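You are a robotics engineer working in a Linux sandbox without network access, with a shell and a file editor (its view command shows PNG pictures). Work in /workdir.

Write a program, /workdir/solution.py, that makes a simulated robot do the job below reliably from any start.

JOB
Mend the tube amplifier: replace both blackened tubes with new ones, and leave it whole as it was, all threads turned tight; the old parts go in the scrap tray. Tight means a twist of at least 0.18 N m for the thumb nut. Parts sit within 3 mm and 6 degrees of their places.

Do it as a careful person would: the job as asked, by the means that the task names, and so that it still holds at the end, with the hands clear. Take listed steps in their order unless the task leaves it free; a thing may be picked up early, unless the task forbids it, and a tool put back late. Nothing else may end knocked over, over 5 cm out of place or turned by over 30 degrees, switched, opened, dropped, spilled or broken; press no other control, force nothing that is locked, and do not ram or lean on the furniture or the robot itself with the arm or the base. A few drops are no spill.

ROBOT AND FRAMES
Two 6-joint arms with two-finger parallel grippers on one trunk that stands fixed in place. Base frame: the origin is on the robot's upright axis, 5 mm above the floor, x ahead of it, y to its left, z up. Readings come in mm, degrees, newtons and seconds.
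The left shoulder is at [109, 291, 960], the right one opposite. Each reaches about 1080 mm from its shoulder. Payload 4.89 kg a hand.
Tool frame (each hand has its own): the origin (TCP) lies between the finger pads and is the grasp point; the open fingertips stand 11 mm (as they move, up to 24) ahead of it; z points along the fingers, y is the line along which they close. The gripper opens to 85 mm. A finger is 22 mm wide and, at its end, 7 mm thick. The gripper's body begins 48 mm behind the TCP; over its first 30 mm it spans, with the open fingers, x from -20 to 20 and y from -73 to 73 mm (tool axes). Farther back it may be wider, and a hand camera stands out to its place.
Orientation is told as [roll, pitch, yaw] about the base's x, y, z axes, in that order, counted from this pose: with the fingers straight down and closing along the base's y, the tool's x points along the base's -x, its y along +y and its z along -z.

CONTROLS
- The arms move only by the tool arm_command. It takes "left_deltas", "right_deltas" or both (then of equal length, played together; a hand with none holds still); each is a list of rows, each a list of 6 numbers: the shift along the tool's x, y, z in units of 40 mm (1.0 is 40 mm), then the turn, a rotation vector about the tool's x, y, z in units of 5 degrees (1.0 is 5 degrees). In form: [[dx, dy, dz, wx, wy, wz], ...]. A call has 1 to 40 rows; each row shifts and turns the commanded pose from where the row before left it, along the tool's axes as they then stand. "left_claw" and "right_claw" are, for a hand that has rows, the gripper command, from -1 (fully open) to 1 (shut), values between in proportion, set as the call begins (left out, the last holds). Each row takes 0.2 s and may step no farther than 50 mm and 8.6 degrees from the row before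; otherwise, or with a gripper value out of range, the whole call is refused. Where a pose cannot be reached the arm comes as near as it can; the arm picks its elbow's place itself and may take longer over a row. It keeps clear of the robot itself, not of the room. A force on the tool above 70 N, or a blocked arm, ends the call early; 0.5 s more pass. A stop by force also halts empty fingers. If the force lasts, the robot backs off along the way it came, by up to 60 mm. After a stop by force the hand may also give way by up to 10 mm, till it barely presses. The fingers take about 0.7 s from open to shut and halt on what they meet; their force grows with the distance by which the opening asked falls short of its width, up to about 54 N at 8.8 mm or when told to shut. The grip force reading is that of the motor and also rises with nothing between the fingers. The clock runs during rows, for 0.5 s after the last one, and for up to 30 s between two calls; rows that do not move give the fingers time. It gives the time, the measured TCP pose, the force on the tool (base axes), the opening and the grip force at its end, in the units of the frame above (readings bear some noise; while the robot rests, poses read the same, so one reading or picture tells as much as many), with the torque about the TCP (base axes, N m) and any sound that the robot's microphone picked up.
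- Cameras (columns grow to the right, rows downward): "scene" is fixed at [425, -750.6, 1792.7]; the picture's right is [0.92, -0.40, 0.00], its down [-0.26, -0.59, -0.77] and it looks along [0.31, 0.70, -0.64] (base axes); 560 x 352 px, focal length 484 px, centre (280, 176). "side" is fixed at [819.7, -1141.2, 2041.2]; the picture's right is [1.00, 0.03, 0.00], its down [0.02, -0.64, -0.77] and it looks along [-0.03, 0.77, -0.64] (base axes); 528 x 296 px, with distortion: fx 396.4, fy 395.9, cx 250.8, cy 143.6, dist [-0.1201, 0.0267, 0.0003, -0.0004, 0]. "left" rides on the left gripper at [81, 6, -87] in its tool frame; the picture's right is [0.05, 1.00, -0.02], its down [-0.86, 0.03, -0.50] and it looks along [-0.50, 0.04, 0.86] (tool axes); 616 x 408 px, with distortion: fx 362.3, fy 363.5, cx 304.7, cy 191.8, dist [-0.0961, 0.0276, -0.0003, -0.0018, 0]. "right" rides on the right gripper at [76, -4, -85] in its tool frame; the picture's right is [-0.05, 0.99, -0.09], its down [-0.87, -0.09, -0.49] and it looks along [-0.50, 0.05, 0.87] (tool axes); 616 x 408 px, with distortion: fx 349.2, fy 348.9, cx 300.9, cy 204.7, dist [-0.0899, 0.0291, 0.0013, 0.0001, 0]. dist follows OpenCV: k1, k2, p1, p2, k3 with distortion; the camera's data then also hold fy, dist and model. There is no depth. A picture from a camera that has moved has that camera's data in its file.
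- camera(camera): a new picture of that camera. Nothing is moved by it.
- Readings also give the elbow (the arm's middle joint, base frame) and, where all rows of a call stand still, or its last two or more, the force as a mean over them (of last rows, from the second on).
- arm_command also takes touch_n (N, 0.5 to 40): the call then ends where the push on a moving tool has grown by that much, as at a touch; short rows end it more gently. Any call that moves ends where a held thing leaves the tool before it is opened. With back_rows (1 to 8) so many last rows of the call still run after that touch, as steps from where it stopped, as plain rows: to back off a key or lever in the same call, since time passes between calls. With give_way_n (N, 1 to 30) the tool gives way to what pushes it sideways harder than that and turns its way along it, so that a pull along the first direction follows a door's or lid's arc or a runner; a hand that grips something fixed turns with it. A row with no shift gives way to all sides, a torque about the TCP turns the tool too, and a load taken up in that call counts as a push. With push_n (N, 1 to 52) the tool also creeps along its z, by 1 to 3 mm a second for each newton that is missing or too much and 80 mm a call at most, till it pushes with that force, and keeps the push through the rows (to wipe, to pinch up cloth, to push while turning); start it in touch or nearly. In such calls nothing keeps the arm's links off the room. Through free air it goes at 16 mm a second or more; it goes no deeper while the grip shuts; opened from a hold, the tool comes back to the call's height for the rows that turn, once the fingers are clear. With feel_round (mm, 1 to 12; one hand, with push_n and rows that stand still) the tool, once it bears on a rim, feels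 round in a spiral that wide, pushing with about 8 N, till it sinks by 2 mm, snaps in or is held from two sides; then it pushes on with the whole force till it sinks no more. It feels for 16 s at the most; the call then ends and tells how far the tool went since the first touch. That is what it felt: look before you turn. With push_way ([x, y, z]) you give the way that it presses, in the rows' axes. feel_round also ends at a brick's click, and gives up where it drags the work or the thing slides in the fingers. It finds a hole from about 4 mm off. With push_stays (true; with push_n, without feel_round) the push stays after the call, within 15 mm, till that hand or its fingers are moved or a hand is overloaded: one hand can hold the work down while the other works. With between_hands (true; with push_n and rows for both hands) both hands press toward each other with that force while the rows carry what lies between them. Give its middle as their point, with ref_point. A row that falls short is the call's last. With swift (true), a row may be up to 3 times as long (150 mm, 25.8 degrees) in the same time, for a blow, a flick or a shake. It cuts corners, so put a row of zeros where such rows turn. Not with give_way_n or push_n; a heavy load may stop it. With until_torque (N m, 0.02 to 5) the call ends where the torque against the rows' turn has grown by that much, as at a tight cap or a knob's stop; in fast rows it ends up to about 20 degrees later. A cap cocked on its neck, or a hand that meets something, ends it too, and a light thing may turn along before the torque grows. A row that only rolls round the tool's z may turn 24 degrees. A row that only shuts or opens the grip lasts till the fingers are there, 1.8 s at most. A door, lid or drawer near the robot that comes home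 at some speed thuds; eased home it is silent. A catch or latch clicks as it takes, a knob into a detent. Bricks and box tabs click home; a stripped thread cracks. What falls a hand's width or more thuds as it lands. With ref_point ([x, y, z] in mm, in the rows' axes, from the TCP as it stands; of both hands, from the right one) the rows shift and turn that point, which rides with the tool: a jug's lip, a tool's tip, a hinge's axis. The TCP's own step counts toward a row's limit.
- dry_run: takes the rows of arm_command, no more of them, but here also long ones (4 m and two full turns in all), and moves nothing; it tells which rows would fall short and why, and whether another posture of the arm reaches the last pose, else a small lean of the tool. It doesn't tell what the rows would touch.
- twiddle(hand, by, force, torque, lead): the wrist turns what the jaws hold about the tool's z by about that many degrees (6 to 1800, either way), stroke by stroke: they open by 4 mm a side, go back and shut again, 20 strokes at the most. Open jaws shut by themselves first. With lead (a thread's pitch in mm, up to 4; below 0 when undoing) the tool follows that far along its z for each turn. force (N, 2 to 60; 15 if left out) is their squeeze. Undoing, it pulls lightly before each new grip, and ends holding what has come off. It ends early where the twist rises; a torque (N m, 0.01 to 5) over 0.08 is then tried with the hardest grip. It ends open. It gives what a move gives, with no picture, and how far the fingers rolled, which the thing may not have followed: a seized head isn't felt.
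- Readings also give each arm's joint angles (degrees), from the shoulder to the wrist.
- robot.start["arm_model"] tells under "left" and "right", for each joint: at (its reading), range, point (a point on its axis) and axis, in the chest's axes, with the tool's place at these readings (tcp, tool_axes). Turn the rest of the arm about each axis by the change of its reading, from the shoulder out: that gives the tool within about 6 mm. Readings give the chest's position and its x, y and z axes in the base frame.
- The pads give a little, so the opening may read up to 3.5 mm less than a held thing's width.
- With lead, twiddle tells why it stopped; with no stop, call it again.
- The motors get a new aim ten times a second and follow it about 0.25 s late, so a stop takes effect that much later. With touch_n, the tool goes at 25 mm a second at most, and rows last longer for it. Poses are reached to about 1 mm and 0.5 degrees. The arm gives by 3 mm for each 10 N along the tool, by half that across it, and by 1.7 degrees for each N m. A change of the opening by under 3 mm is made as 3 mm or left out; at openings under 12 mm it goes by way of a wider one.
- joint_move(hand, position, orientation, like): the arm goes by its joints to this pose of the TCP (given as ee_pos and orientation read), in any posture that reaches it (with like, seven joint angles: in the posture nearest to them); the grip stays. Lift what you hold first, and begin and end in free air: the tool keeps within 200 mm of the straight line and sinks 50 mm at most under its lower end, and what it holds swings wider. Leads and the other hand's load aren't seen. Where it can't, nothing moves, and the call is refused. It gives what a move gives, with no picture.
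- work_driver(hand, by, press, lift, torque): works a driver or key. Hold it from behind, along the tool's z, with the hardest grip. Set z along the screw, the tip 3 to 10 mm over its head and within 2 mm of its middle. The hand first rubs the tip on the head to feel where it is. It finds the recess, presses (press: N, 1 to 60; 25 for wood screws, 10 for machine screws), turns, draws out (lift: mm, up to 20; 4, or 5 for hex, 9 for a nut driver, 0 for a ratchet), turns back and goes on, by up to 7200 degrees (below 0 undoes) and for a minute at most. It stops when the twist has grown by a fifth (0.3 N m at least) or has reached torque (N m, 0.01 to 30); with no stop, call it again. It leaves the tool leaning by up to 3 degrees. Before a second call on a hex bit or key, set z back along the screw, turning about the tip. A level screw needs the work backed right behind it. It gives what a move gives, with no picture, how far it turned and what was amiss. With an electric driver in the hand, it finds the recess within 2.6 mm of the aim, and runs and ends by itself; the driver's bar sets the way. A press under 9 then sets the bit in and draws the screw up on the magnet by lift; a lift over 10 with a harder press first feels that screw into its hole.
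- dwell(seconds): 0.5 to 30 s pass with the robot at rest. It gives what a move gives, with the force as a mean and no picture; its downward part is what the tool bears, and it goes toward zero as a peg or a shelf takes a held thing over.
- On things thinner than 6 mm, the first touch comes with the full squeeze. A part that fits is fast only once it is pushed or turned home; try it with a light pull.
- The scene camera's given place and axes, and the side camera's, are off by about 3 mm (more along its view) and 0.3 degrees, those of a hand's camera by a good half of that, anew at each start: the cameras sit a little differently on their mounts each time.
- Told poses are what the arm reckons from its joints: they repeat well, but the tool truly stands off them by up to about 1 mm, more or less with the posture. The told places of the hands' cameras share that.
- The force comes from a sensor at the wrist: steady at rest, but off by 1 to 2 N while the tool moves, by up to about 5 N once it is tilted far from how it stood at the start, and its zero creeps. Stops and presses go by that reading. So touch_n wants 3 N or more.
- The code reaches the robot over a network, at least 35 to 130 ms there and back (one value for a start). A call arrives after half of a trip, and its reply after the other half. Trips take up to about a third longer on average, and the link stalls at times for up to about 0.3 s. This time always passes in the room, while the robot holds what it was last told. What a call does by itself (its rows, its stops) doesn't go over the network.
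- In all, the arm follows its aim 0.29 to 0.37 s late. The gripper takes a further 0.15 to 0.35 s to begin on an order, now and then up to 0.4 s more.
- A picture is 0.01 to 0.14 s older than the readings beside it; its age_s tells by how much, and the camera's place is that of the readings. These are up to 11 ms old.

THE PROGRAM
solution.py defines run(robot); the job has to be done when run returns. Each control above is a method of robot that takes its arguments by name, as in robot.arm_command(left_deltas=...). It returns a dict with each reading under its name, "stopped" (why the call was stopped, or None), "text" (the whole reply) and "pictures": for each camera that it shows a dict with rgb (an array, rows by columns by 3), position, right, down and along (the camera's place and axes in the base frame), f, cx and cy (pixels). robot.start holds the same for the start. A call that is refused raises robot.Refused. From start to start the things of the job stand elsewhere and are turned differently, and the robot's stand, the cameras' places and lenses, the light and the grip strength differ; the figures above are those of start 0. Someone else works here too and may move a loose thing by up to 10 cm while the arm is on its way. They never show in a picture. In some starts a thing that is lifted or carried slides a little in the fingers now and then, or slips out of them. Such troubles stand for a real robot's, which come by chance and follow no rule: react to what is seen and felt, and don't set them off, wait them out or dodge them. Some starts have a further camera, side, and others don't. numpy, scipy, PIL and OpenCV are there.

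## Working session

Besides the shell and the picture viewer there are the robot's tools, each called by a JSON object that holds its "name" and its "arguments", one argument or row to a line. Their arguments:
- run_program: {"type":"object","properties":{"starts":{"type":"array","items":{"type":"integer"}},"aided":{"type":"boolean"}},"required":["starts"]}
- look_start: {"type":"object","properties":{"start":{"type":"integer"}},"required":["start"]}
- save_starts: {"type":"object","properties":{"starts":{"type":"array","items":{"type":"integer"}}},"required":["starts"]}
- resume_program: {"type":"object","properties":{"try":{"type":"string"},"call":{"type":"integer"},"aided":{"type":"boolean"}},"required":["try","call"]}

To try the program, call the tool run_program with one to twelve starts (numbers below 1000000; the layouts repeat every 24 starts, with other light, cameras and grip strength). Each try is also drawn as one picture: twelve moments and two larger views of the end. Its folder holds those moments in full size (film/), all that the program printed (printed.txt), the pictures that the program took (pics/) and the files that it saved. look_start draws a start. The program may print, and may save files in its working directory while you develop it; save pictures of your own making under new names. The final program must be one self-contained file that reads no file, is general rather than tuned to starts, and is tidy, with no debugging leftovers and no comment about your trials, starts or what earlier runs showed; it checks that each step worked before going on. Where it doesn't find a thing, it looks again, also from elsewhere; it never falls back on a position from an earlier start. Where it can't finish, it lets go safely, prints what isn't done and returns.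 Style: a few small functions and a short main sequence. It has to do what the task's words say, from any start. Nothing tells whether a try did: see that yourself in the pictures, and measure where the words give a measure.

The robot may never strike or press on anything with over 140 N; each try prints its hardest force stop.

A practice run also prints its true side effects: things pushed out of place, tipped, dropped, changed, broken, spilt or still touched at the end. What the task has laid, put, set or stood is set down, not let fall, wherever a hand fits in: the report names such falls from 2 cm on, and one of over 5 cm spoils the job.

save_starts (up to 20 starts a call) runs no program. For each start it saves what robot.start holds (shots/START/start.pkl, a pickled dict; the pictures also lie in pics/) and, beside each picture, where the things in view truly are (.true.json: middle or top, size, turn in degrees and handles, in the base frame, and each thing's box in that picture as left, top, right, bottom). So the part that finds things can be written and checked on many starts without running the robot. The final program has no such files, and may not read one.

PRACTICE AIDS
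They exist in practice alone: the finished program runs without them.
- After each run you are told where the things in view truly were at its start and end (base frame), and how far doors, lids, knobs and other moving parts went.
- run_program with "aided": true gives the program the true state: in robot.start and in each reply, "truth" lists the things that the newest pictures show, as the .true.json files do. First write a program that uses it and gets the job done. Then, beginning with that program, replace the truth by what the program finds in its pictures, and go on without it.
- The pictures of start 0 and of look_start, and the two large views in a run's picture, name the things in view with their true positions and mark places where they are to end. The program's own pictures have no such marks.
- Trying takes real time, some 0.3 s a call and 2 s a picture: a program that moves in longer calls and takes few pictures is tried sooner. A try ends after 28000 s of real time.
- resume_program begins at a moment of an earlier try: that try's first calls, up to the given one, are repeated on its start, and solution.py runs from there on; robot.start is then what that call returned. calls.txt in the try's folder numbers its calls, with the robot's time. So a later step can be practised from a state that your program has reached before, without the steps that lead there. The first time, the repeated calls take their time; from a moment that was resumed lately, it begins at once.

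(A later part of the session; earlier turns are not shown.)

```bash
cd /workdir && cat src/f_bench.py src/g_moves.py
```

```text
# ---------------------------------------------------------------- the bench

WORKPLACE = np.array([750.0, 100.0, 800.0])      # the middle of the region in which the amplifier's deck is sought
MAP_SPAN, MAP_CELL = 750, 3
AROUND = ((70, 380), (-60, 300), (-100, -210), (50, -290), (160, -80), (170, 130), (170, -350), (-130, 40))


def spot_amplifier(pictures):
    """The rough pose of the chassis, from the dark silhouette of its cage and transformers: (merit, pose)."""
    bodies = [lattice((-27, 27), (-78, 78), (0, CAGE_TOP)), *(lattice((7 * k, 53 * k), (97, 154), (0, 52)) for k in (-1, 1))]
    shades = [np.nan_to_num(darkness(picture.rgb), nan=-5) for picture in pictures]

    def merit(pose):
        return sum(contrast(*view, [at(pose, body) for body in bodies], 15) for view in zip(pictures, shades))

    places = np.vstack([spots(picture, WORKPLACE + 52 * Z, 750, 80, darkness, 5) for picture in pictures]) - 52 * Z
    starts = [sorted((level(*place, yaw) for yaw in range(0, 360, 20)), key=merit)[-3:] for place in places]
    return max((climb(merit, start, 16, 10) for start in sum(starts, [])), key=first, default=(0, None))


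def find_nuts(picture, rough):
    """Points on the lines of sight to the two nuts on the cage."""
    nuts = np.array([[0, STUD_Y, 0], [0, -STUD_Y, 0]])
    edges = np.vstack([rectangle(*Cage.SIZE[:2]) - 13 * Z,
                       *(circle(radius, count=count) + nut for nut in nuts for radius, count in ((12.6, 36), (3.2, 12)))])
    pose = max((sweep(picture, lambda eye: edges, rough @ shift(z=CAGE_TOP + height), 35, range(-8, 9))
                for height in range(-15, 42, 4)), key=first)[1]
    shares, poses = zip(*(Nut(1).refit(picture, pose @ shift(*nut), 3, give=(9, 9, 9, 0, 0, 0)) for nut in nuts))
    if min(shares) < 0.5:
        raise Trouble("the two thumb nuts are not seen")
    return np.array([at(pose) for pose in poses])


def bare_ground(picture, centre):
    """Which cells of the bench's map round centre a picture shows as plain, bright ground."""
    grid, rgb = picture.plan(centre, MAP_SPAN, MAP_CELL)
    slope = np.linalg.norm(np.gradient(blur(np.log(rgb + 20), 1.2), axis=(0, 1)), axis=(0, 3))
    plain = (slope < 0.055) & (rgb.max(axis=2) > 70) & (np.linalg.norm(grid - at(picture.pose), axis=2) < 560)
    return ndimage.binary_erosion(plain, iterations=2)


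class Bench:
    """The two hands, and all that has been found on the bench."""

    def __init__(self, robot):
        self.robot, self.hands, self.tray = robot, [Hand(robot, side) for side in MIRROR], Tray(1.0)
        self.hand = self.hands[0]      # the one that is at work
        self.chassis, self.things, self.middle, self.bare = None, [], None, False

    def point(self, *measures):
        """A point that is given by nominal measures in the chassis' frame."""
        return at(self.chassis.pose, np.multiply(measures, self.chassis.scale))

    def solids(self, but=None, floor=-25):
        ground = block(shift(*self.point(0, 0, MAT)), (-2000, -2000, -500), (2000, 2000, floor))
        return sum((thing.solids() for thing in [self.chassis, *self.things] if thing is not but), [ground])

    def twins(self, thing):
        return [other for other in self.things if other is not thing and type(other) is type(thing)]

    def nearest_hand(self, point):
        return min(self.hands, key=lambda hand: np.linalg.norm(point - hand.base))

    def rest(self, hand):
        pose = MIRROR[hand.side] @ REST @ MIRROR[hand.side]
        if apart(hand.pose, pose) > 100:
            hand.travel(pose, self.solids(floor=30), OPEN)

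    def travel(self, hand, goal, width=None):
        """Take a hand to a pose, with the other one out of the way."""
        self.rest(self.hands[hand is self.hands[0]])
        self.hand = hand
        hand.travel(hand.eased(goal), self.solids(hand.part, floor=30), width)

    def view(self, target, distance, yaw):
        """A picture of a point from about this far off; yaw is counted from the front of the chassis."""
        hand = self.nearest_hand(target)
        for farther, swerve in product((0, 40, 90, 160), (0, -25, 25, -60, 60)):
            aim = at(hand.mount) + (distance + farther) * SIGHT
            pose = level(*target, bearing(self.chassis.pose[:, 0]) + yaw + swerve) @ FINGERS_DOWN @ shift(*-aim)
            pose = hand.eased(pose, aim)
            if reaches(hand.side, pose) and clearance(hand.balls(pose, OPEN), self.solids(floor=30)) > 30:
                self.travel(hand, pose, OPEN)
                return hand.look()
        raise Trouble("no camera can be brought to %s" % np.round(target))

    def find_amplifier(self, pictures):
        """Measure the closed amplifier: where it stands and how large it is."""
        merit, rough = spot_amplifier(pictures)
        if merit < 0.8:
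            raise Trouble("the amplifier is not seen")
        self.chassis, self.things = Chassis(1.0, rough), [Cage(1.2, rough @ shift(z=1.2 * CAGE_TOP))]
        views = [self.view(self.point(0, 0, CAGE_TOP), 220, yaw) for yaw in (-65, 0, 65)]
        left, right = (triangulate(views, sightings) for sightings in zip(*(find_nuts(view, rough) for view in views)))
        scale = np.hypot(*(left - right)[:2]) / (2 * STUD_Y)
        top = frame((left + right) / 2 - 13.3 * scale * Z, left - right, Z)
        top = fit(views, lambda eye: rectangle(*Cage.SIZE[:2]) * scale, top, (0, 0, 5, 0, 0, 0))[1]
        transformers = lattice((-35, -27, 27, 35), (115, 130, 145), [52]) * scale
        pose = min((top @ level(0, 0, -CAGE_TOP * scale, yaw) for yaw in (0, 180)),
                   key=lambda way: np.nanmean([view.colours(at(way, transformers)) for view in views]))
        self.chassis, self.things, self.middle = Chassis(scale, pose), [], at(pose, (MAT - 4) * scale * Z)

    def fitted(self, kind, y, height):
        """A part that sits on the chassis."""
        seat = shift(0, y * self.chassis.scale, height * self.chassis.scale)
        part = kind(self.chassis.scale, self.chassis.pose @ seat, seat)
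        part.fitted = True
        self.things.append(part)
        return part

    def measure_chassis(self):
        """See where the chassis stands now, with all that sits on it."""
        chassis, parts = self.chassis, [thing for thing in self.things if thing.fitted]
        chassis.cover = [solid for part in parts for solid in part.solids()]
        for yaws, span in (((-55, 55), 25), ((0, 70), 120), ((-70, 0), 120)):
            views = [self.view(self.point(0, 10, 70), 200 + span, yaw) for yaw in yaws]
            share, pose = max((fit(views, chassis.outline, chassis.refit(view, chassis.pose, span, chassis.turns)[1],
                                   chassis.give) for view in views), key=first)
            if share > chassis.least_share:
                for part in parts:
                    part.pose = pose @ inv(chassis.pose) @ part.pose
                chassis.pose = pose
                return
        raise Trouble("the chassis is not seen")

    def spot(self, thing, picture, near, span, levels=(MAT,)):
        """Search a picture for a thing, leaving out its twin and what it was mistaken for: (share, pose)."""
        for pose in [*(twin.pose for twin in self.twins(thing)), *thing.decoys]:
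            picture.blot(placed(pose, thing.balls + [0, 0, 0, 3]))
        return max((thing.search(picture, np.r_[near[:2], self.point(0, 0, height)[2]], span) for height in levels),
                   key=first)

    def note(self, thing, share, pose):
        """Note where a thing is if enough of it was seen, and tell whether it was."""
        if share > thing.least_share:
            thing.pose = pose
            self.things += [thing] * (thing not in self.things)
            if thing.seat is not None:
                offset = inv(self.chassis.pose @ thing.seat) @ pose
                thing.fitted = np.hypot(*offset[:2, 3]) < 7 and offset[2, 3] > -12 and offset[2, 2] > 0.9
        return share > thing.least_share

    def look_round(self, needed, wanted=()):
        """Look round the chassis till the needed things are found, noting the wanted ones and the bare ground."""
        missing = [*needed, *wanted]
        for count, (yaw, (x, y)) in enumerate(product((0, -90, 90), AROUND)):
            centre = self.point(x, y, MAT)
            with suppress(Trouble):
                picture = self.view(centre, 400, yaw)
                self.bare |= bare_ground(picture, self.middle)
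                missing = [thing for thing in missing if not self.note(thing, *self.spot(thing, picture, centre, 260))]
            if count >= 3 and not set(needed) & set(missing):
                return
        raise Trouble("the %s is not found" % missing[0].name)

    def locate(self, thing):
        """Find a thing again: near where it was, or else anywhere on the bench."""
        near, best = at(thing.pose), (0.0, None)
        for yaw in (0, -90, 90):
            if best[0] < thing.least_share + 0.2:
                best = max(best, self.spot(thing, self.view(near, 300, yaw), near, 140, thing.levels), key=first)
        if not self.note(thing, *best):
            self.look_round([thing])

    def free_places(self, part):
        """Poses in which a part lies on bare ground, well away from all else, the best first: (merit, pose)."""
        rooms, solids = ndimage.distance_transform_edt(self.bare) * MAP_CELL, self.solids(part, floor=-200)
        wish, places = self.point(*part.parking), []
        for cell in np.argwhere(rooms[::6, ::6] > 20) * 6:
            point = np.r_[cell * MAP_CELL - MAP_SPAN + self.middle[:2], wish[2]]
            for yaw in part.parked_yaws if np.linalg.norm(point - self.nearest_hand(point).base) < 1060 else ():
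                pose = part.laid(point, bearing(self.chassis.pose[:, 0]) + yaw)
                balls = placed(pose, part.balls)
                room = ndimage.map_coordinates(rooms, (cell + (balls[:, :2] - point[:2]) / MAP_CELL).T, order=0).min()
                gap = clearance(balls, solids) if room > 9 else 0
                if gap > 20:
                    merit = -35 / min(room, 40) - 100 / min(gap, part.size[2] + 30) + (abs(yaw) == 90) / 2
                    places.append((merit - np.linalg.norm(point - wish) / 60, pose))
        return sorted(places, key=first, reverse=True)

    def tray_places(self, tube):
        """Poses for a tube along a side of the tray, best those from which it has least far to settle: (merit, pose)."""
        other, places = Tube.solids(self.twins(tube)[0]), []
        held = np.vstack([tube.balls, beads((0, -22, tube.GRIP), (0, 22, tube.GRIP), 13, 2)])
        for quarter, side, margin, tilt in product(range(4), (-1, 1), (36, 39, 43), (0, 12, 24)):
            aside = self.tray.size[1 - quarter % 2] / 2 - margin
            pose = (self.tray.pose @ level(0, 0, -27, 90 * quarter)
                    @ tube.laid(np.array([21, side * aside, 1]), 0) @ turn(Y, tilt))
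            if clearance(placed(pose, tube.balls), self.tray.solids()) > 3:
                lift = sum(3 for z in range(0, 30, 3) if clearance(placed(shift(z=z) @ pose, held), other) < 0)
                places.append(((aside - 2 * lift - 0.8 * tilt) / 6, pose))
        return sorted(places, key=first, reverse=True)

    def seats(self, part):
        return [(0, self.chassis.pose @ part.seat @ turn(Z, spin)) for spin in part.spins]

    def best_place(self, hand, part, hold, places):
        """The place, of those given best first, that a hand serves best with this hold: (merit, pose)."""
        solids, best = self.solids(part), (-np.inf, None)
        for merit, pose in places:
            merit -= places[0][0]
            if merit - 0.3 > best[0]:
                best = max(best, (merit + hand.comfort(pose @ hold, part.size[0] + 7, solids), pose), key=first)
        return best

    def plan(self, part, places, least=-np.inf):
        """The best way to bring a part to one of the places: (merit, hand, its pose as the hold sees it, hold, place).

        Holds whose merit is under least are left out. After mishaps the merits are shaken, so that others are tried.
        """
        solids, best, known = self.solids(part), (-np.inf,), {}
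        chance, main = np.random.default_rng(part.mishaps), self.nearest_hand(at(self.chassis.pose))
        takes = [(merit + hand.comfort(pose @ hold, part.size[0] + part.slack, solids) - (hand is not main)
                  - 2 * max(0, part.mishaps - 1) * chance.random(), hand, pose, hold)
                 for hand, (merit, pose, hold) in product(self.hands, part.holds(part.pose)) if merit > least]
        for merit, hand, pose, hold in sorted(takes, key=first, reverse=True):
            if merit - 0.3 > best[0]:
                key = hand.side, hold.tobytes()
                if key not in known:
                    known[key] = self.best_place(hand, part, hold, places)
                best = max(best, (merit + known[key][0], hand, pose, hold, known[key][1]), key=first)
        return best

    def handy_places(self, part):
        """The free places from which the hand that serves the chassis can take a part in its best hold."""
        hand, solids, places = self.nearest_hand(at(self.chassis.pose)), self.solids(part), self.free_places(part)
        laid = part.laid(0 * Z, 0)
        _, pose, hold = max(part.holds(laid), key=first)
        return [(merit, place) for merit, place in places
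                if hand.comfort(shift(z=-8) @ place @ inv(laid) @ pose @ hold @ shift(z=-15), OPEN, solids) > -1.5]


# ---------------------------------------------------------------- taking and placing

def hover(pose):
    """The pose from which the hand sees what it is about to take, or has let go, at this one."""
    return shift(z=40) @ pose @ shift(z=-35)


def sight(hand, part, span):
    """Check by the hand's camera that a part is within span of where it is believed to be, and note just where."""
    share, pose = part.examine(hand.look(), span)
    if share > part.least_share:
        part.pose = pose
    return share > part.least_share


def choose(bench, part, places):
    """The plan for a part. If it cannot go straight to a place in a good hold, it is first laid down more handily."""
    merit, *plan = bench.plan(part, places, least=-3)
    if merit < -9 - 20 * part.fitted:
        relay = bench.plan(part, bench.handy_places(part))
        plan = relay[1:] if relay[0] - 6 > merit else plan
    if not plan:
        raise Trouble("neither hand can get at the %s" % part.name)
    return plan


def approach(bench, part, places):
    """Bring a hand over a part, and see that the part is still there: (hand, its pose, hold, place)."""
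    part.decoys, misses = [], 0
    for _ in range(8):
        hand, pose, hold, place = choose(bench, part, places(part))
        if apart(hand.pose, hover(pose @ hold)) < 60 and part.seen_by is hand:
            return hand, pose, hold, place
        bench.travel(hand, hover(pose @ hold), part.size[0] + part.slack)
        part.seen_by = hand if sight(hand, part, 4 if part.fitted else 20) else None
        if not part.seen_by:
            misses += 1
            part.decoys += [part.pose] * (misses > 1 and not part.fitted)
            if part.fitted and misses % 2:
                bench.measure_chassis()
            else:
                bench.locate(part)
    raise Trouble("the %s is not where it was seen" % part.name)


def take(bench, hand, part, pose, hold):
    """Grip a part and lift it, out of its seat if it sits in one. Beside a low part the fingers feel for the ground."""
    opening, part.seen_by = part.size[0] + part.slack, None
    bench.travel(hand, shift(z=35) @ pose @ hold, opening)
    left = hand.lower(pose @ hold, 12 * part.low)
    if left > (11 if part.low else 5):
        raise Trouble("the fingers meet something on their way to the %s" % part.name)
    felt = shift(z=left + 1.5 + fingertip(part.size[0]) - fingertip(opening) if hand.stopped else 0)
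    hand.settle(felt @ pose @ hold)
    hand.grip(part.size[0] - 7)
    if abs(hand.width - part.size[0]) > 4:
        raise Trouble("the fingers have missed the %s" % part.name)
    hand.part, hand.taken_from = part, pose if isinstance(part, Tube) else felt @ pose
    hand.hold = inv(hand.taken_from) @ hand.pose
    if part.fitted:
        part.loosen(hand)
        part.fitted = False
    else:
        hand.rise(part.travel if at(pose)[2] - part.size[2] > bench.point(0, 0, -20)[2] else 40, 12)


def check_hold(hand):
    """See how the part lies in the fingers now; it can have slid and turned between them."""
    part, picture = hand.part, hand.look()
    picture.pose, before = hand.mount, inv(hand.hold)
    slide = at(sweep(picture, part.outline, before, 14)[1])[0] - at(before)[0]
    guesses = [shift(x, 0, 15) @ turn(Y, angle) @ shift(z=-15) @ before for x, angle in product((0, slide), (0, -8, 8))]
    share, pose = max((fit([picture], part.outline, guess, part.play, in_view=0.4) for guess in guesses), key=first)
    if share > 0.9 * part.least_share:
        hand.hold = inv(pose)
    return share > 0.9 * part.least_share


def release(hand):
    """Open the fingers a little and draw them up and away."""
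    part, hand.part = hand.part, None
    part.pose, part.seen_by = hand.pose @ inv(hand.hold), None
    hand.grip(part.size[0] + 7)
    hand.rise(40, 15)
    hand.move(hand.pose @ shift(z=-35))


def put(bench, hand, place):
    """Take the held part to a place and leave it there, made fast if the place is its seat."""
    part = hand.part
    home = not isinstance(part, OldTube) and apart(place, bench.chassis.pose @ part.seat) < 1
    height = shift(z=part.travel if home else 40)
    bench.travel(hand, height @ place @ hand.hold)
    if not check_hold(hand) and home:
        raise Trouble("the %s is not seen in the fingers" % part.name)
    hand.move(height @ place @ hand.hold)
    if home:
        part.fasten(hand, place @ hand.hold)
    elif not -19 < hand.lower(place @ hand.hold, 22) < part.perch:
        raise Trouble("the %s does not come to rest where it should" % part.name)
    part.fitted = home
    release(hand)
    if home:
        part.pose = place
    if not sight(hand, part, 2 if home else 25):
        bench.locate(part)


def bring(bench, part, places):
    """Bring a part to one of the poses that places(part) gives."""
    hand, pose, hold, place = approach(bench, part, places)
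    take(bench, hand, part, pose, hold)
    put(bench, hand, place)


def recover(bench):
    """After a mishap, free the hand: set down what it still holds, or look for what it has lost."""
    hand, part = bench.hand, bench.hand.part
    if not part:
        hand.grip(hand.width + 4)
        return hand.rise(45, 15)
    if abs(hand.width - part.size[0]) < 4 and not hand.is_anchored():
        part.fitted = False
        hand.rise(part.travel, 5, touch_n=9)
        place = bench.best_place(hand, part, hand.hold, bench.free_places(part))[1]
        return put(bench, hand, hand.taken_from if place is None else place)
    release(hand)
    bench.locate(part)
```

```bash
cd /workdir && cat src/z_main.py dbg.py build.py lg.py vl.py
```

```text
# ---------------------------------------------------------------- the job

def seek_amplifier(bench):
    """Find the amplifier in the first pictures, or else in more of them, taken from high over the bench."""
    pictures = [Picture(shot) for shot in bench.robot.start["pictures"].values()]
    for lookout in ((600, 300, 1200), (560, 600, 1250), (680, 220, 1250)):
        with suppress(Trouble):
            return bench.find_amplifier(pictures)
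        for hand in sorted(bench.hands, key=lambda each: each is not bench.hand):
            pose = MIRROR[hand.side] @ shift(*lookout) @ FINGERS_DOWN @ MIRROR[hand.side]
            hand.follow(hand.route(pose, (70, 0)))
            pictures.append(hand.look())
    bench.find_amplifier(pictures[-6:])


def survey(bench):
    """Find all the things of the job, and list the job's steps as (action, part)."""
    seek_amplifier(bench)
    scale = bench.chassis.scale
    covers = [bench.fitted(Nut, y, CAGE_TOP + Nut.SIZE[2]) for y in (STUD_Y, -STUD_Y)]
    covers += [bench.fitted(Cage, 0, CAGE_TOP), bench.fitted(Bar, 0, BAR_TOP)]
    old = [bench.fitted(OldTube, y, SOCKET_TOP + Tube.BASE) for y in (-SOCKET_Y, SOCKET_Y)]
    new = [NewTube(scale, seat=tube.seat) for tube in old[::-1]]
    bench.look_round([bench.tray, *new], [Stand(scale)])
    return ([(park, part) for part in covers] + [(scrap, tube) for tube in old]
            + [(mount, part) for part in new + covers[::-1]])


def park(bench, part):
    bring(bench, part, bench.free_places)
    return part.pose[2, 2] > 0.9 and not part.fitted


def scrap(bench, tube):
    bench.measure_chassis()
    bring(bench, tube, bench.tray_places)
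    bench.locate(bench.tray)
    return bench.tray.contains(tube)


def mount(bench, part):
    bench.measure_chassis()
    bring(bench, part, bench.seats)
    return part.fitted


def work(bench, action, part):
    """Do a step till it has worked, putting things right after a mishap."""
    mishap, part.mishaps = False, 0
    for _ in range(12):
        try:
            if mishap:
                recover(bench)
                mishap = False
            if action(bench, part):
                return
        except Trouble as trouble:
            print("Trying anew, as", trouble)
            mishap, part.mishaps = True, part.mishaps + 1
    raise Trouble("the %s cannot be brought to its place" % part.name)


def run(robot):
    bench, steps = Bench(robot), []
    try:
        steps = survey(bench)
        while steps:
            work(bench, *steps[0])
            del steps[0]
        print("The amplifier is mended.")
    except Trouble as trouble:
        undone = ", ".join("%s the %s" % (action.__name__, part.name) for action, part in steps)
        print("Giving up, as %s. Not done: %s." % (trouble, undone or "the whole job"))
        with suppress(Trouble):
            recover(bench)
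    if bench.chassis and not bench.hand.part:
        with suppress(Trouble):
            bench.rest(bench.hand)


# ================================================================ DEBUG TAIL
import pickle, io, sys, base64, zlib, traceback, time as _time
np.set_printoptions(precision=1, suppress=True, linewidth=200)
_G = globals(); _LOG = []; _print = print; _ST = {'n': 0, 't': 0.0}
def log(*a):
    with open('log.txt', 'a') as f: f.write(' '.join(map(str, a)) + '\n')
def print(*a):
    _print('[%d %.0fs]' % (_ST['n'], _ST['t']), *a); log('##', *a)
def _stack():
    f, o = sys._getframe(2), []
    while f and f.f_code.co_name != 'run':
        if f.f_code.co_name not in ('play', 'follow', 'w', '<listcomp>', '<genexpr>', '<lambda>', 'bring'): o.append(f.f_code.co_name)
        f = f.f_back
    return '/'.join(o[:4][::-1])
class Proxy:
    def __init__(s, r): s.r = r; s.start = r.start; s.Refused = r.Refused; s.truth = {}
    def __getattr__(s, name):
        def call(**k):
            _ST['n'] += 1; n = _ST['n']; r = getattr(s.r, name)(**k); _ST['t'] = r.get('time_s', _ST['t'])
            if name == 'camera':
                log(n, _stack(), 'camera', k['camera']); s.truth[n] = r.get('truth'); pickle.dump(s.truth, open('truth.pkl', 'wb')); return r
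            sides = [h for h in ('left', 'right') if h + '_deltas' in k or k.get('hand') == h]
            o = {a: (round(b, 2) if isinstance(b, float) else b) for a, b in k.items() if 'deltas' not in a and a not in ('push_way', 'hand') and 'claw' not in a}
            for h in sides:
                rows = np.array(k.get(h + '_deltas', [[0] * 6])); w = '' if h + '_claw' not in k else 'W%.1f' % ((1 - k[h + '_claw']) * 42.5)
                log(n, '%.1f' % _ST['t'], _stack(), h[0], len(rows), w, o or '', '->', np.array(r[h + '_ee_pos']), np.array(r[h + '_orientation']),
                    'F', np.array(r[h + '_wrist_force']), 'T', r[h + '_wrist_torque'], 'w', r[h + '_width'], 'g', r[h + '_grip_force'],
                    (r['stopped'] or '')[:200], r.get('heard') or '')
            if name != 'arm_command' or 'feel_round' in k: log('   TEXT', ' | '.join(l for l in r['text'].split('\n') if not l.startswith(('left_', 'right_', 'chest', 'time')))[:500])
            return r
        return call
class _P(pickle.Pickler):
    def persistent_id(s, o):
        if isinstance(o, Proxy): return '@robot'
        if (isinstance(o, type) or callable(o)) and _G.get(getattr(o, '__name__', '')) is o and getattr(o, '__module__', '') == __name__: return o.__name__
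def _save(name, o):
    with open(name, 'wb') as f: _P(f).dump(o)
def _wrap(owner, name, show):
    f = owner[name] if isinstance(owner, dict) else getattr(owner, name)
    def w(*a, **k):
        t = _time.process_time(); r = f(*a, **k)
        try: s = show(r, *a)
        except Exception as e: s = repr(e)
        if s is not None: log('   ', name, s, 'cpu%.1f' % (_time.process_time() - t))
        return r
    owner.__setitem__(name, w) if isinstance(owner, dict) else setattr(owner, name, w)
def _p(p): return None if p is None else '%s y%.1f z%s' % (at(p), bearing(p[:, 0]), np.array2string(p[:3, 2], precision=2))
_wrap(Thing, 'refit', lambda r, t, *a: '%s %.2f %s' % (t.name, r[0], _p(r[1])) if 'search' not in _stack() else None)
_wrap(Bench, 'spot', lambda r, b, t, *a: '%s %.2f %s' % (t.name, r[0], _p(r[1])) if r[0] > .3 else None)
_wrap(Bench, 'measure_chassis', lambda r, b, *a: _p(b.chassis.pose))
_wrap(Bench, 'find_amplifier', lambda r, b, *a: '%.3f %s' % (b.chassis.scale, _p(b.chassis.pose)))
_wrap(Bench, 'plan', lambda r, b, t, *a: '%s %s' % (t.name, r[1:] and '%.1f %s slant %.0f take %s put %s at %s' % (r[0], r[1].side, np.degrees(np.arccos(min(1, -r[3][2, 2]))), posture_of(r[1].side, r[2] @ r[3])[3:], posture_of(r[1].side, r[4] @ r[3])[3:], _p(r[4]))))
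_wrap(_G, 'check_hold', lambda r, h, *a: '%s %.2f part in tool %s' % (r, max(_ST['fits'][-6:]), _p(inv(h.hold))))
_ST['fits'] = []
_wrap(_G, 'fit', lambda r, *a: _ST['fits'].append(r[0]))
_wrap(_G, 'take', lambda r, b, h, *a: 'part in tool %s' % _p(inv(h.hold)))
def _looked(r, h, *a):
    _save('look_%03d.pkl' % _ST['n'], dict(side=h.side, pose=h.pose, mount=h.mount, width=h.width, hold=h.hold, part=h.part, chassis=_ST['bench'].chassis, things=_ST['bench'].things))
_wrap(Hand, 'look', _looked)
def run(robot):
    robot = Proxy(robot)
    try:
        if _STATE:
            class U(pickle.Unpickler):
                def persistent_load(s, i): return robot if i == '@robot' else _G[i]
            bench, steps, k0, _ST['n'] = U(io.BytesIO(zlib.decompress(base64.b64decode(_STATE)))).load(); _ST['bench'] = bench
        else:
            bench = _ST['bench'] = Bench(robot); steps = survey(bench); k0 = 0
        k = k0 - 1
        for k, (action, part) in list(enumerate(steps))[k0:_STOP]:
            _save('state_%d.pkl' % k, (bench, steps, k, _ST['n']))
            log('==== STEP', k, action.__name__, part.name, 'call', _ST['n'], 't', _ST['t'])
            work(bench, action, part)
        _save('state_%d.pkl' % (k + 1), (bench, steps, k + 1, _ST['n']))
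        print('done to step', k)
        for hand in bench.hands: bench.rest(hand)
    except Exception:
        print('FAILED', traceback.format_exc()[-700:])
#!/usr/bin/env python3
# build.py            -> clean solution.py
# build.py dbg [stop] [run_dir step] -> with debug tail (resume state embedded)
import sys,glob,base64,zlib,re
src=''.join(open(f).read() for f in sorted(glob.glob('/workdir/src/*.py')))
a=sys.argv[1:]
if a:
    stop=int(a[1]) if len(a)>1 else 99; st=''
    if len(a)>2:
        st=base64.b64encode(zlib.compress(open(f'/workdir/runs/{a[2]}/state_{a[3]}.pkl','rb').read())).decode()
        print([l for l in open(f'/workdir/runs/{a[2]}/log.txt') if l.startswith(f'==== STEP {a[3]} ')])
    src+=open('/workdir/dbg.py').read()+f'_STOP={stop}\n_STATE={st!r}\n'
    if len(a)>4: src+=open(a[4]).read()
open('/workdir/solution.py','w').write(src); compile(src,'s','exec'); print(len(src.split('\n')),'lines',len(src))
#!/usr/bin/env python3
# lg.py run from to : compact log between two call numbers
import sys,re
a,b=int(sys.argv[2]),int(sys.argv[3]); n=0
for l in open(f'/workdir/runs/{sys.argv[1]}/log.txt'):
    m=re.match(r'(\d+) ',l)
    if m: n=int(m[1])
    if a<=n<=b and ' camera ' not in l and '/rest/' not in l:
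        l=re.sub(r'stopped in row (\d+) \(\w+ hand\): (the force on the tool changed|.{0,40}).*?(the measured one|$)',lambda m:f'STOP{m[1]} '+('' if 'changed' in m[2] else m[2]),l.rstrip())
        l=re.sub(r' cpu0\.\d','',l); l=re.sub(r'\s+',' ',l).replace('[ ','[').replace(' ]',']').replace("'",'').replace('travel/travel','travel').replace('z[0. 0. 1.]','')
        if 'T' not in sys.argv[4:]: l=re.sub(r' T \[.*?\]','',l)
        l=re.sub(r'^(\d+) [\d.]+ (\w+/)*(\w+/\w+)',r'\1 \3',l)
        print(l[:260])
#!/usr/bin/env python3
# vl.py run scale cols call... : pictures with believed outlines
from dev import *
k=float(sys.argv[2]); ims=[]
for n in sys.argv[4:]:
    run=sys.argv[1]
    if ':' in n: run,n=n.split(':')
    p,st=look(run,int(n),False); im=canvas(p,k)
    for t in st['things']+[st['chassis']]:
        pose=st['pose']@inv(st['hold']) if t is st['part'] else t.pose
        e=rectangle(*t.size[:2]) if isinstance(t,Tray) else t.outline(at(inv(pose),at(p.pose)))
        dots(im,p,at(pose,e.mean(1)),(0,255,0) if t is st['part'] else (255,0,255),k,.7)
    ims.append(label(im,f'{run[4:]} {n}'))
tile(ims,int(sys.argv[3]),'v/a.png')
```

```bash
cd /workdir && ./build.py dbg
```

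```text
1427 lines 69112
```

{"name": "run_program", "arguments": {
  "starts": [0,5],
  "aided": true
}}

```text
start 0: the program ran to its end; ended at 984 s after 421 calls; force stops 0; side effects: none; picture: runs/019_start0/film.png
truly, at the start (base frame, mm): tube cage middle [843.0, 258.0, 846.0], turned -73.0 degrees; red-based tube middle [838.0, 67.0, 787.0], turned -53.0 degrees; red-based tube middle [931.0, -25.0, 759.0], turned -101.0 degrees; thumb nut middle [826.0, 316.0, 905.0], turned -73.0 degrees; thumb nut middle [860.0, 200.0, 906.0], turned -165.0 degrees; blackened tube middle [836.0, 283.0, 839.0], turned -73.0 degrees; blackened tube middle [851.0, 233.0, 839.0], turned -73.0 degrees; scrap tray top [743.0, 63.0, 748.0], turned 93.0 degrees
truly, at the end (base frame, mm): tube cage middle [843.0, 259.0, 846.0], turned -74.0 degrees; red-based tube middle [851.0, 233.0, 839.0], turned -131.0 degrees; red-based tube middle [836.0, 283.0, 839.0], turned -132.0 degrees; thumb nut middle [826.0, 315.0, 905.0], turned 23.0 degrees; thumb nut middle [860.0, 200.0, 905.0], turned -55.0 degrees; blackened tube middle [742.0, 93.0, 763.0], turned 97.0 degrees; blackened tube middle [744.0, 42.0, 763.0], turned 100.0 degrees; scrap tray top [744.0, 63.0, 748.0], turned 93.0 degrees
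[420 980s] done to step 11

start 5: the program ran to its end; ended at 966 s after 427 calls; force stops 0; side effects: none; picture: runs/019_start5/film.png
truly, at the start (base frame, mm): tube cage middle [759.0, 245.0, 854.0], turned -89.0 degrees; red-based tube middle [813.0, 127.0, 766.0], turned -157.0 degrees; red-based tube middle [797.0, -65.0, 757.0], turned -177.0 degrees; thumb nut middle [757.0, 306.0, 916.0], turned -143.0 degrees; thumb nut middle [760.0, 184.0, 915.0], turned -22.0 degrees; blackened tube middle [758.0, 272.0, 847.0], turned -89.0 degrees; blackened tube middle [759.0, 219.0, 847.0], turned -89.0 degrees; scrap tray top [692.0, 67.0, 754.0], turned -94.0 degrees
truly, at the end (base frame, mm): tube cage middle [759.0, 245.0, 854.0], turned -89.0 degrees; red-based tube middle [758.0, 271.0, 847.0], turned 118.0 degrees; red-based tube middle [759.0, 218.0, 847.0], turned -94.0 degrees; thumb nut middle [757.0, 306.0, 914.0], turned 23.0 degrees; thumb nut middle [760.0, 184.0, 914.0], turned 135.0 degrees; blackened tube middle [695.0, 88.0, 770.0], turned -89.0 degrees; blackened tube middle [694.0, 46.0, 770.0], turned -85.0 degrees; scrap tray top [692.0, 67.0, 754.0], turned -94.0 degrees
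[426 963s] done to step 11
```

```bash
cd /workdir && grep -c . runs/019_start0/log.txt && grep -n "##\|====" runs/019_start0/log.txt runs/019_start5/log.txt
```

```text
554
runs/019_start0/log.txt:28:==== STEP 0 park thumb nut call 16 t 48.2
runs/019_start0/log.txt:93:==== STEP 1 park thumb nut call 72 t 173.9
runs/019_start0/log.txt:153:==== STEP 2 park cage call 123 t 286.2
runs/019_start0/log.txt:177:==== STEP 3 park retainer bar call 140 t 320.6
runs/019_start0/log.txt:201:==== STEP 4 scrap blackened tube call 157 t 351.2
runs/019_start0/log.txt:236:==== STEP 5 scrap blackened tube call 181 t 399.4
runs/019_start0/log.txt:269:==== STEP 6 mount new tube call 203 t 442.7
runs/019_start0/log.txt:310:==== STEP 7 mount new tube call 233 t 505.1
runs/019_start0/log.txt:351:==== STEP 8 mount retainer bar call 264 t 558.0
runs/019_start0/log.txt:386:==== STEP 9 mount cage call 289 t 598.3
runs/019_start0/log.txt:420:==== STEP 10 mount thumb nut call 313 t 642.3
runs/019_start0/log.txt:486:==== STEP 11 mount thumb nut call 366 t 812.2
runs/019_start0/log.txt:553:## done to step 11
runs/019_start5/log.txt:29:==== STEP 0 park thumb nut call 16 t 46.5
runs/019_start5/log.txt:79:==== STEP 1 park thumb nut call 57 t 140.3
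runs/019_start5/log.txt:135:==== STEP 2 park cage call 104 t 243.0
runs/019_start5/log.txt:157:==== STEP 3 park retainer bar call 119 t 275.6
runs/019_start5/log.txt:181:==== STEP 4 scrap blackened tube call 136 t 306.8
runs/019_start5/log.txt:216:==== STEP 5 scrap blackened tube call 160 t 349.5
runs/019_start5/log.txt:250:==== STEP 6 mount new tube call 183 t 387.4
runs/019_start5/log.txt:324:==== STEP 7 mount new tube call 235 t 498.0
runs/019_start5/log.txt:373:==== STEP 8 mount retainer bar call 273 t 578.9
runs/019_start5/log.txt:406:==== STEP 9 mount cage call 296 t 622.5
runs/019_start5/log.txt:441:==== STEP 10 mount thumb nut call 321 t 667.8
runs/019_start5/log.txt:505:==== STEP 11 mount thumb nut call 372 t 824.4
runs/019_start5/log.txt:572:## done to step 11
```

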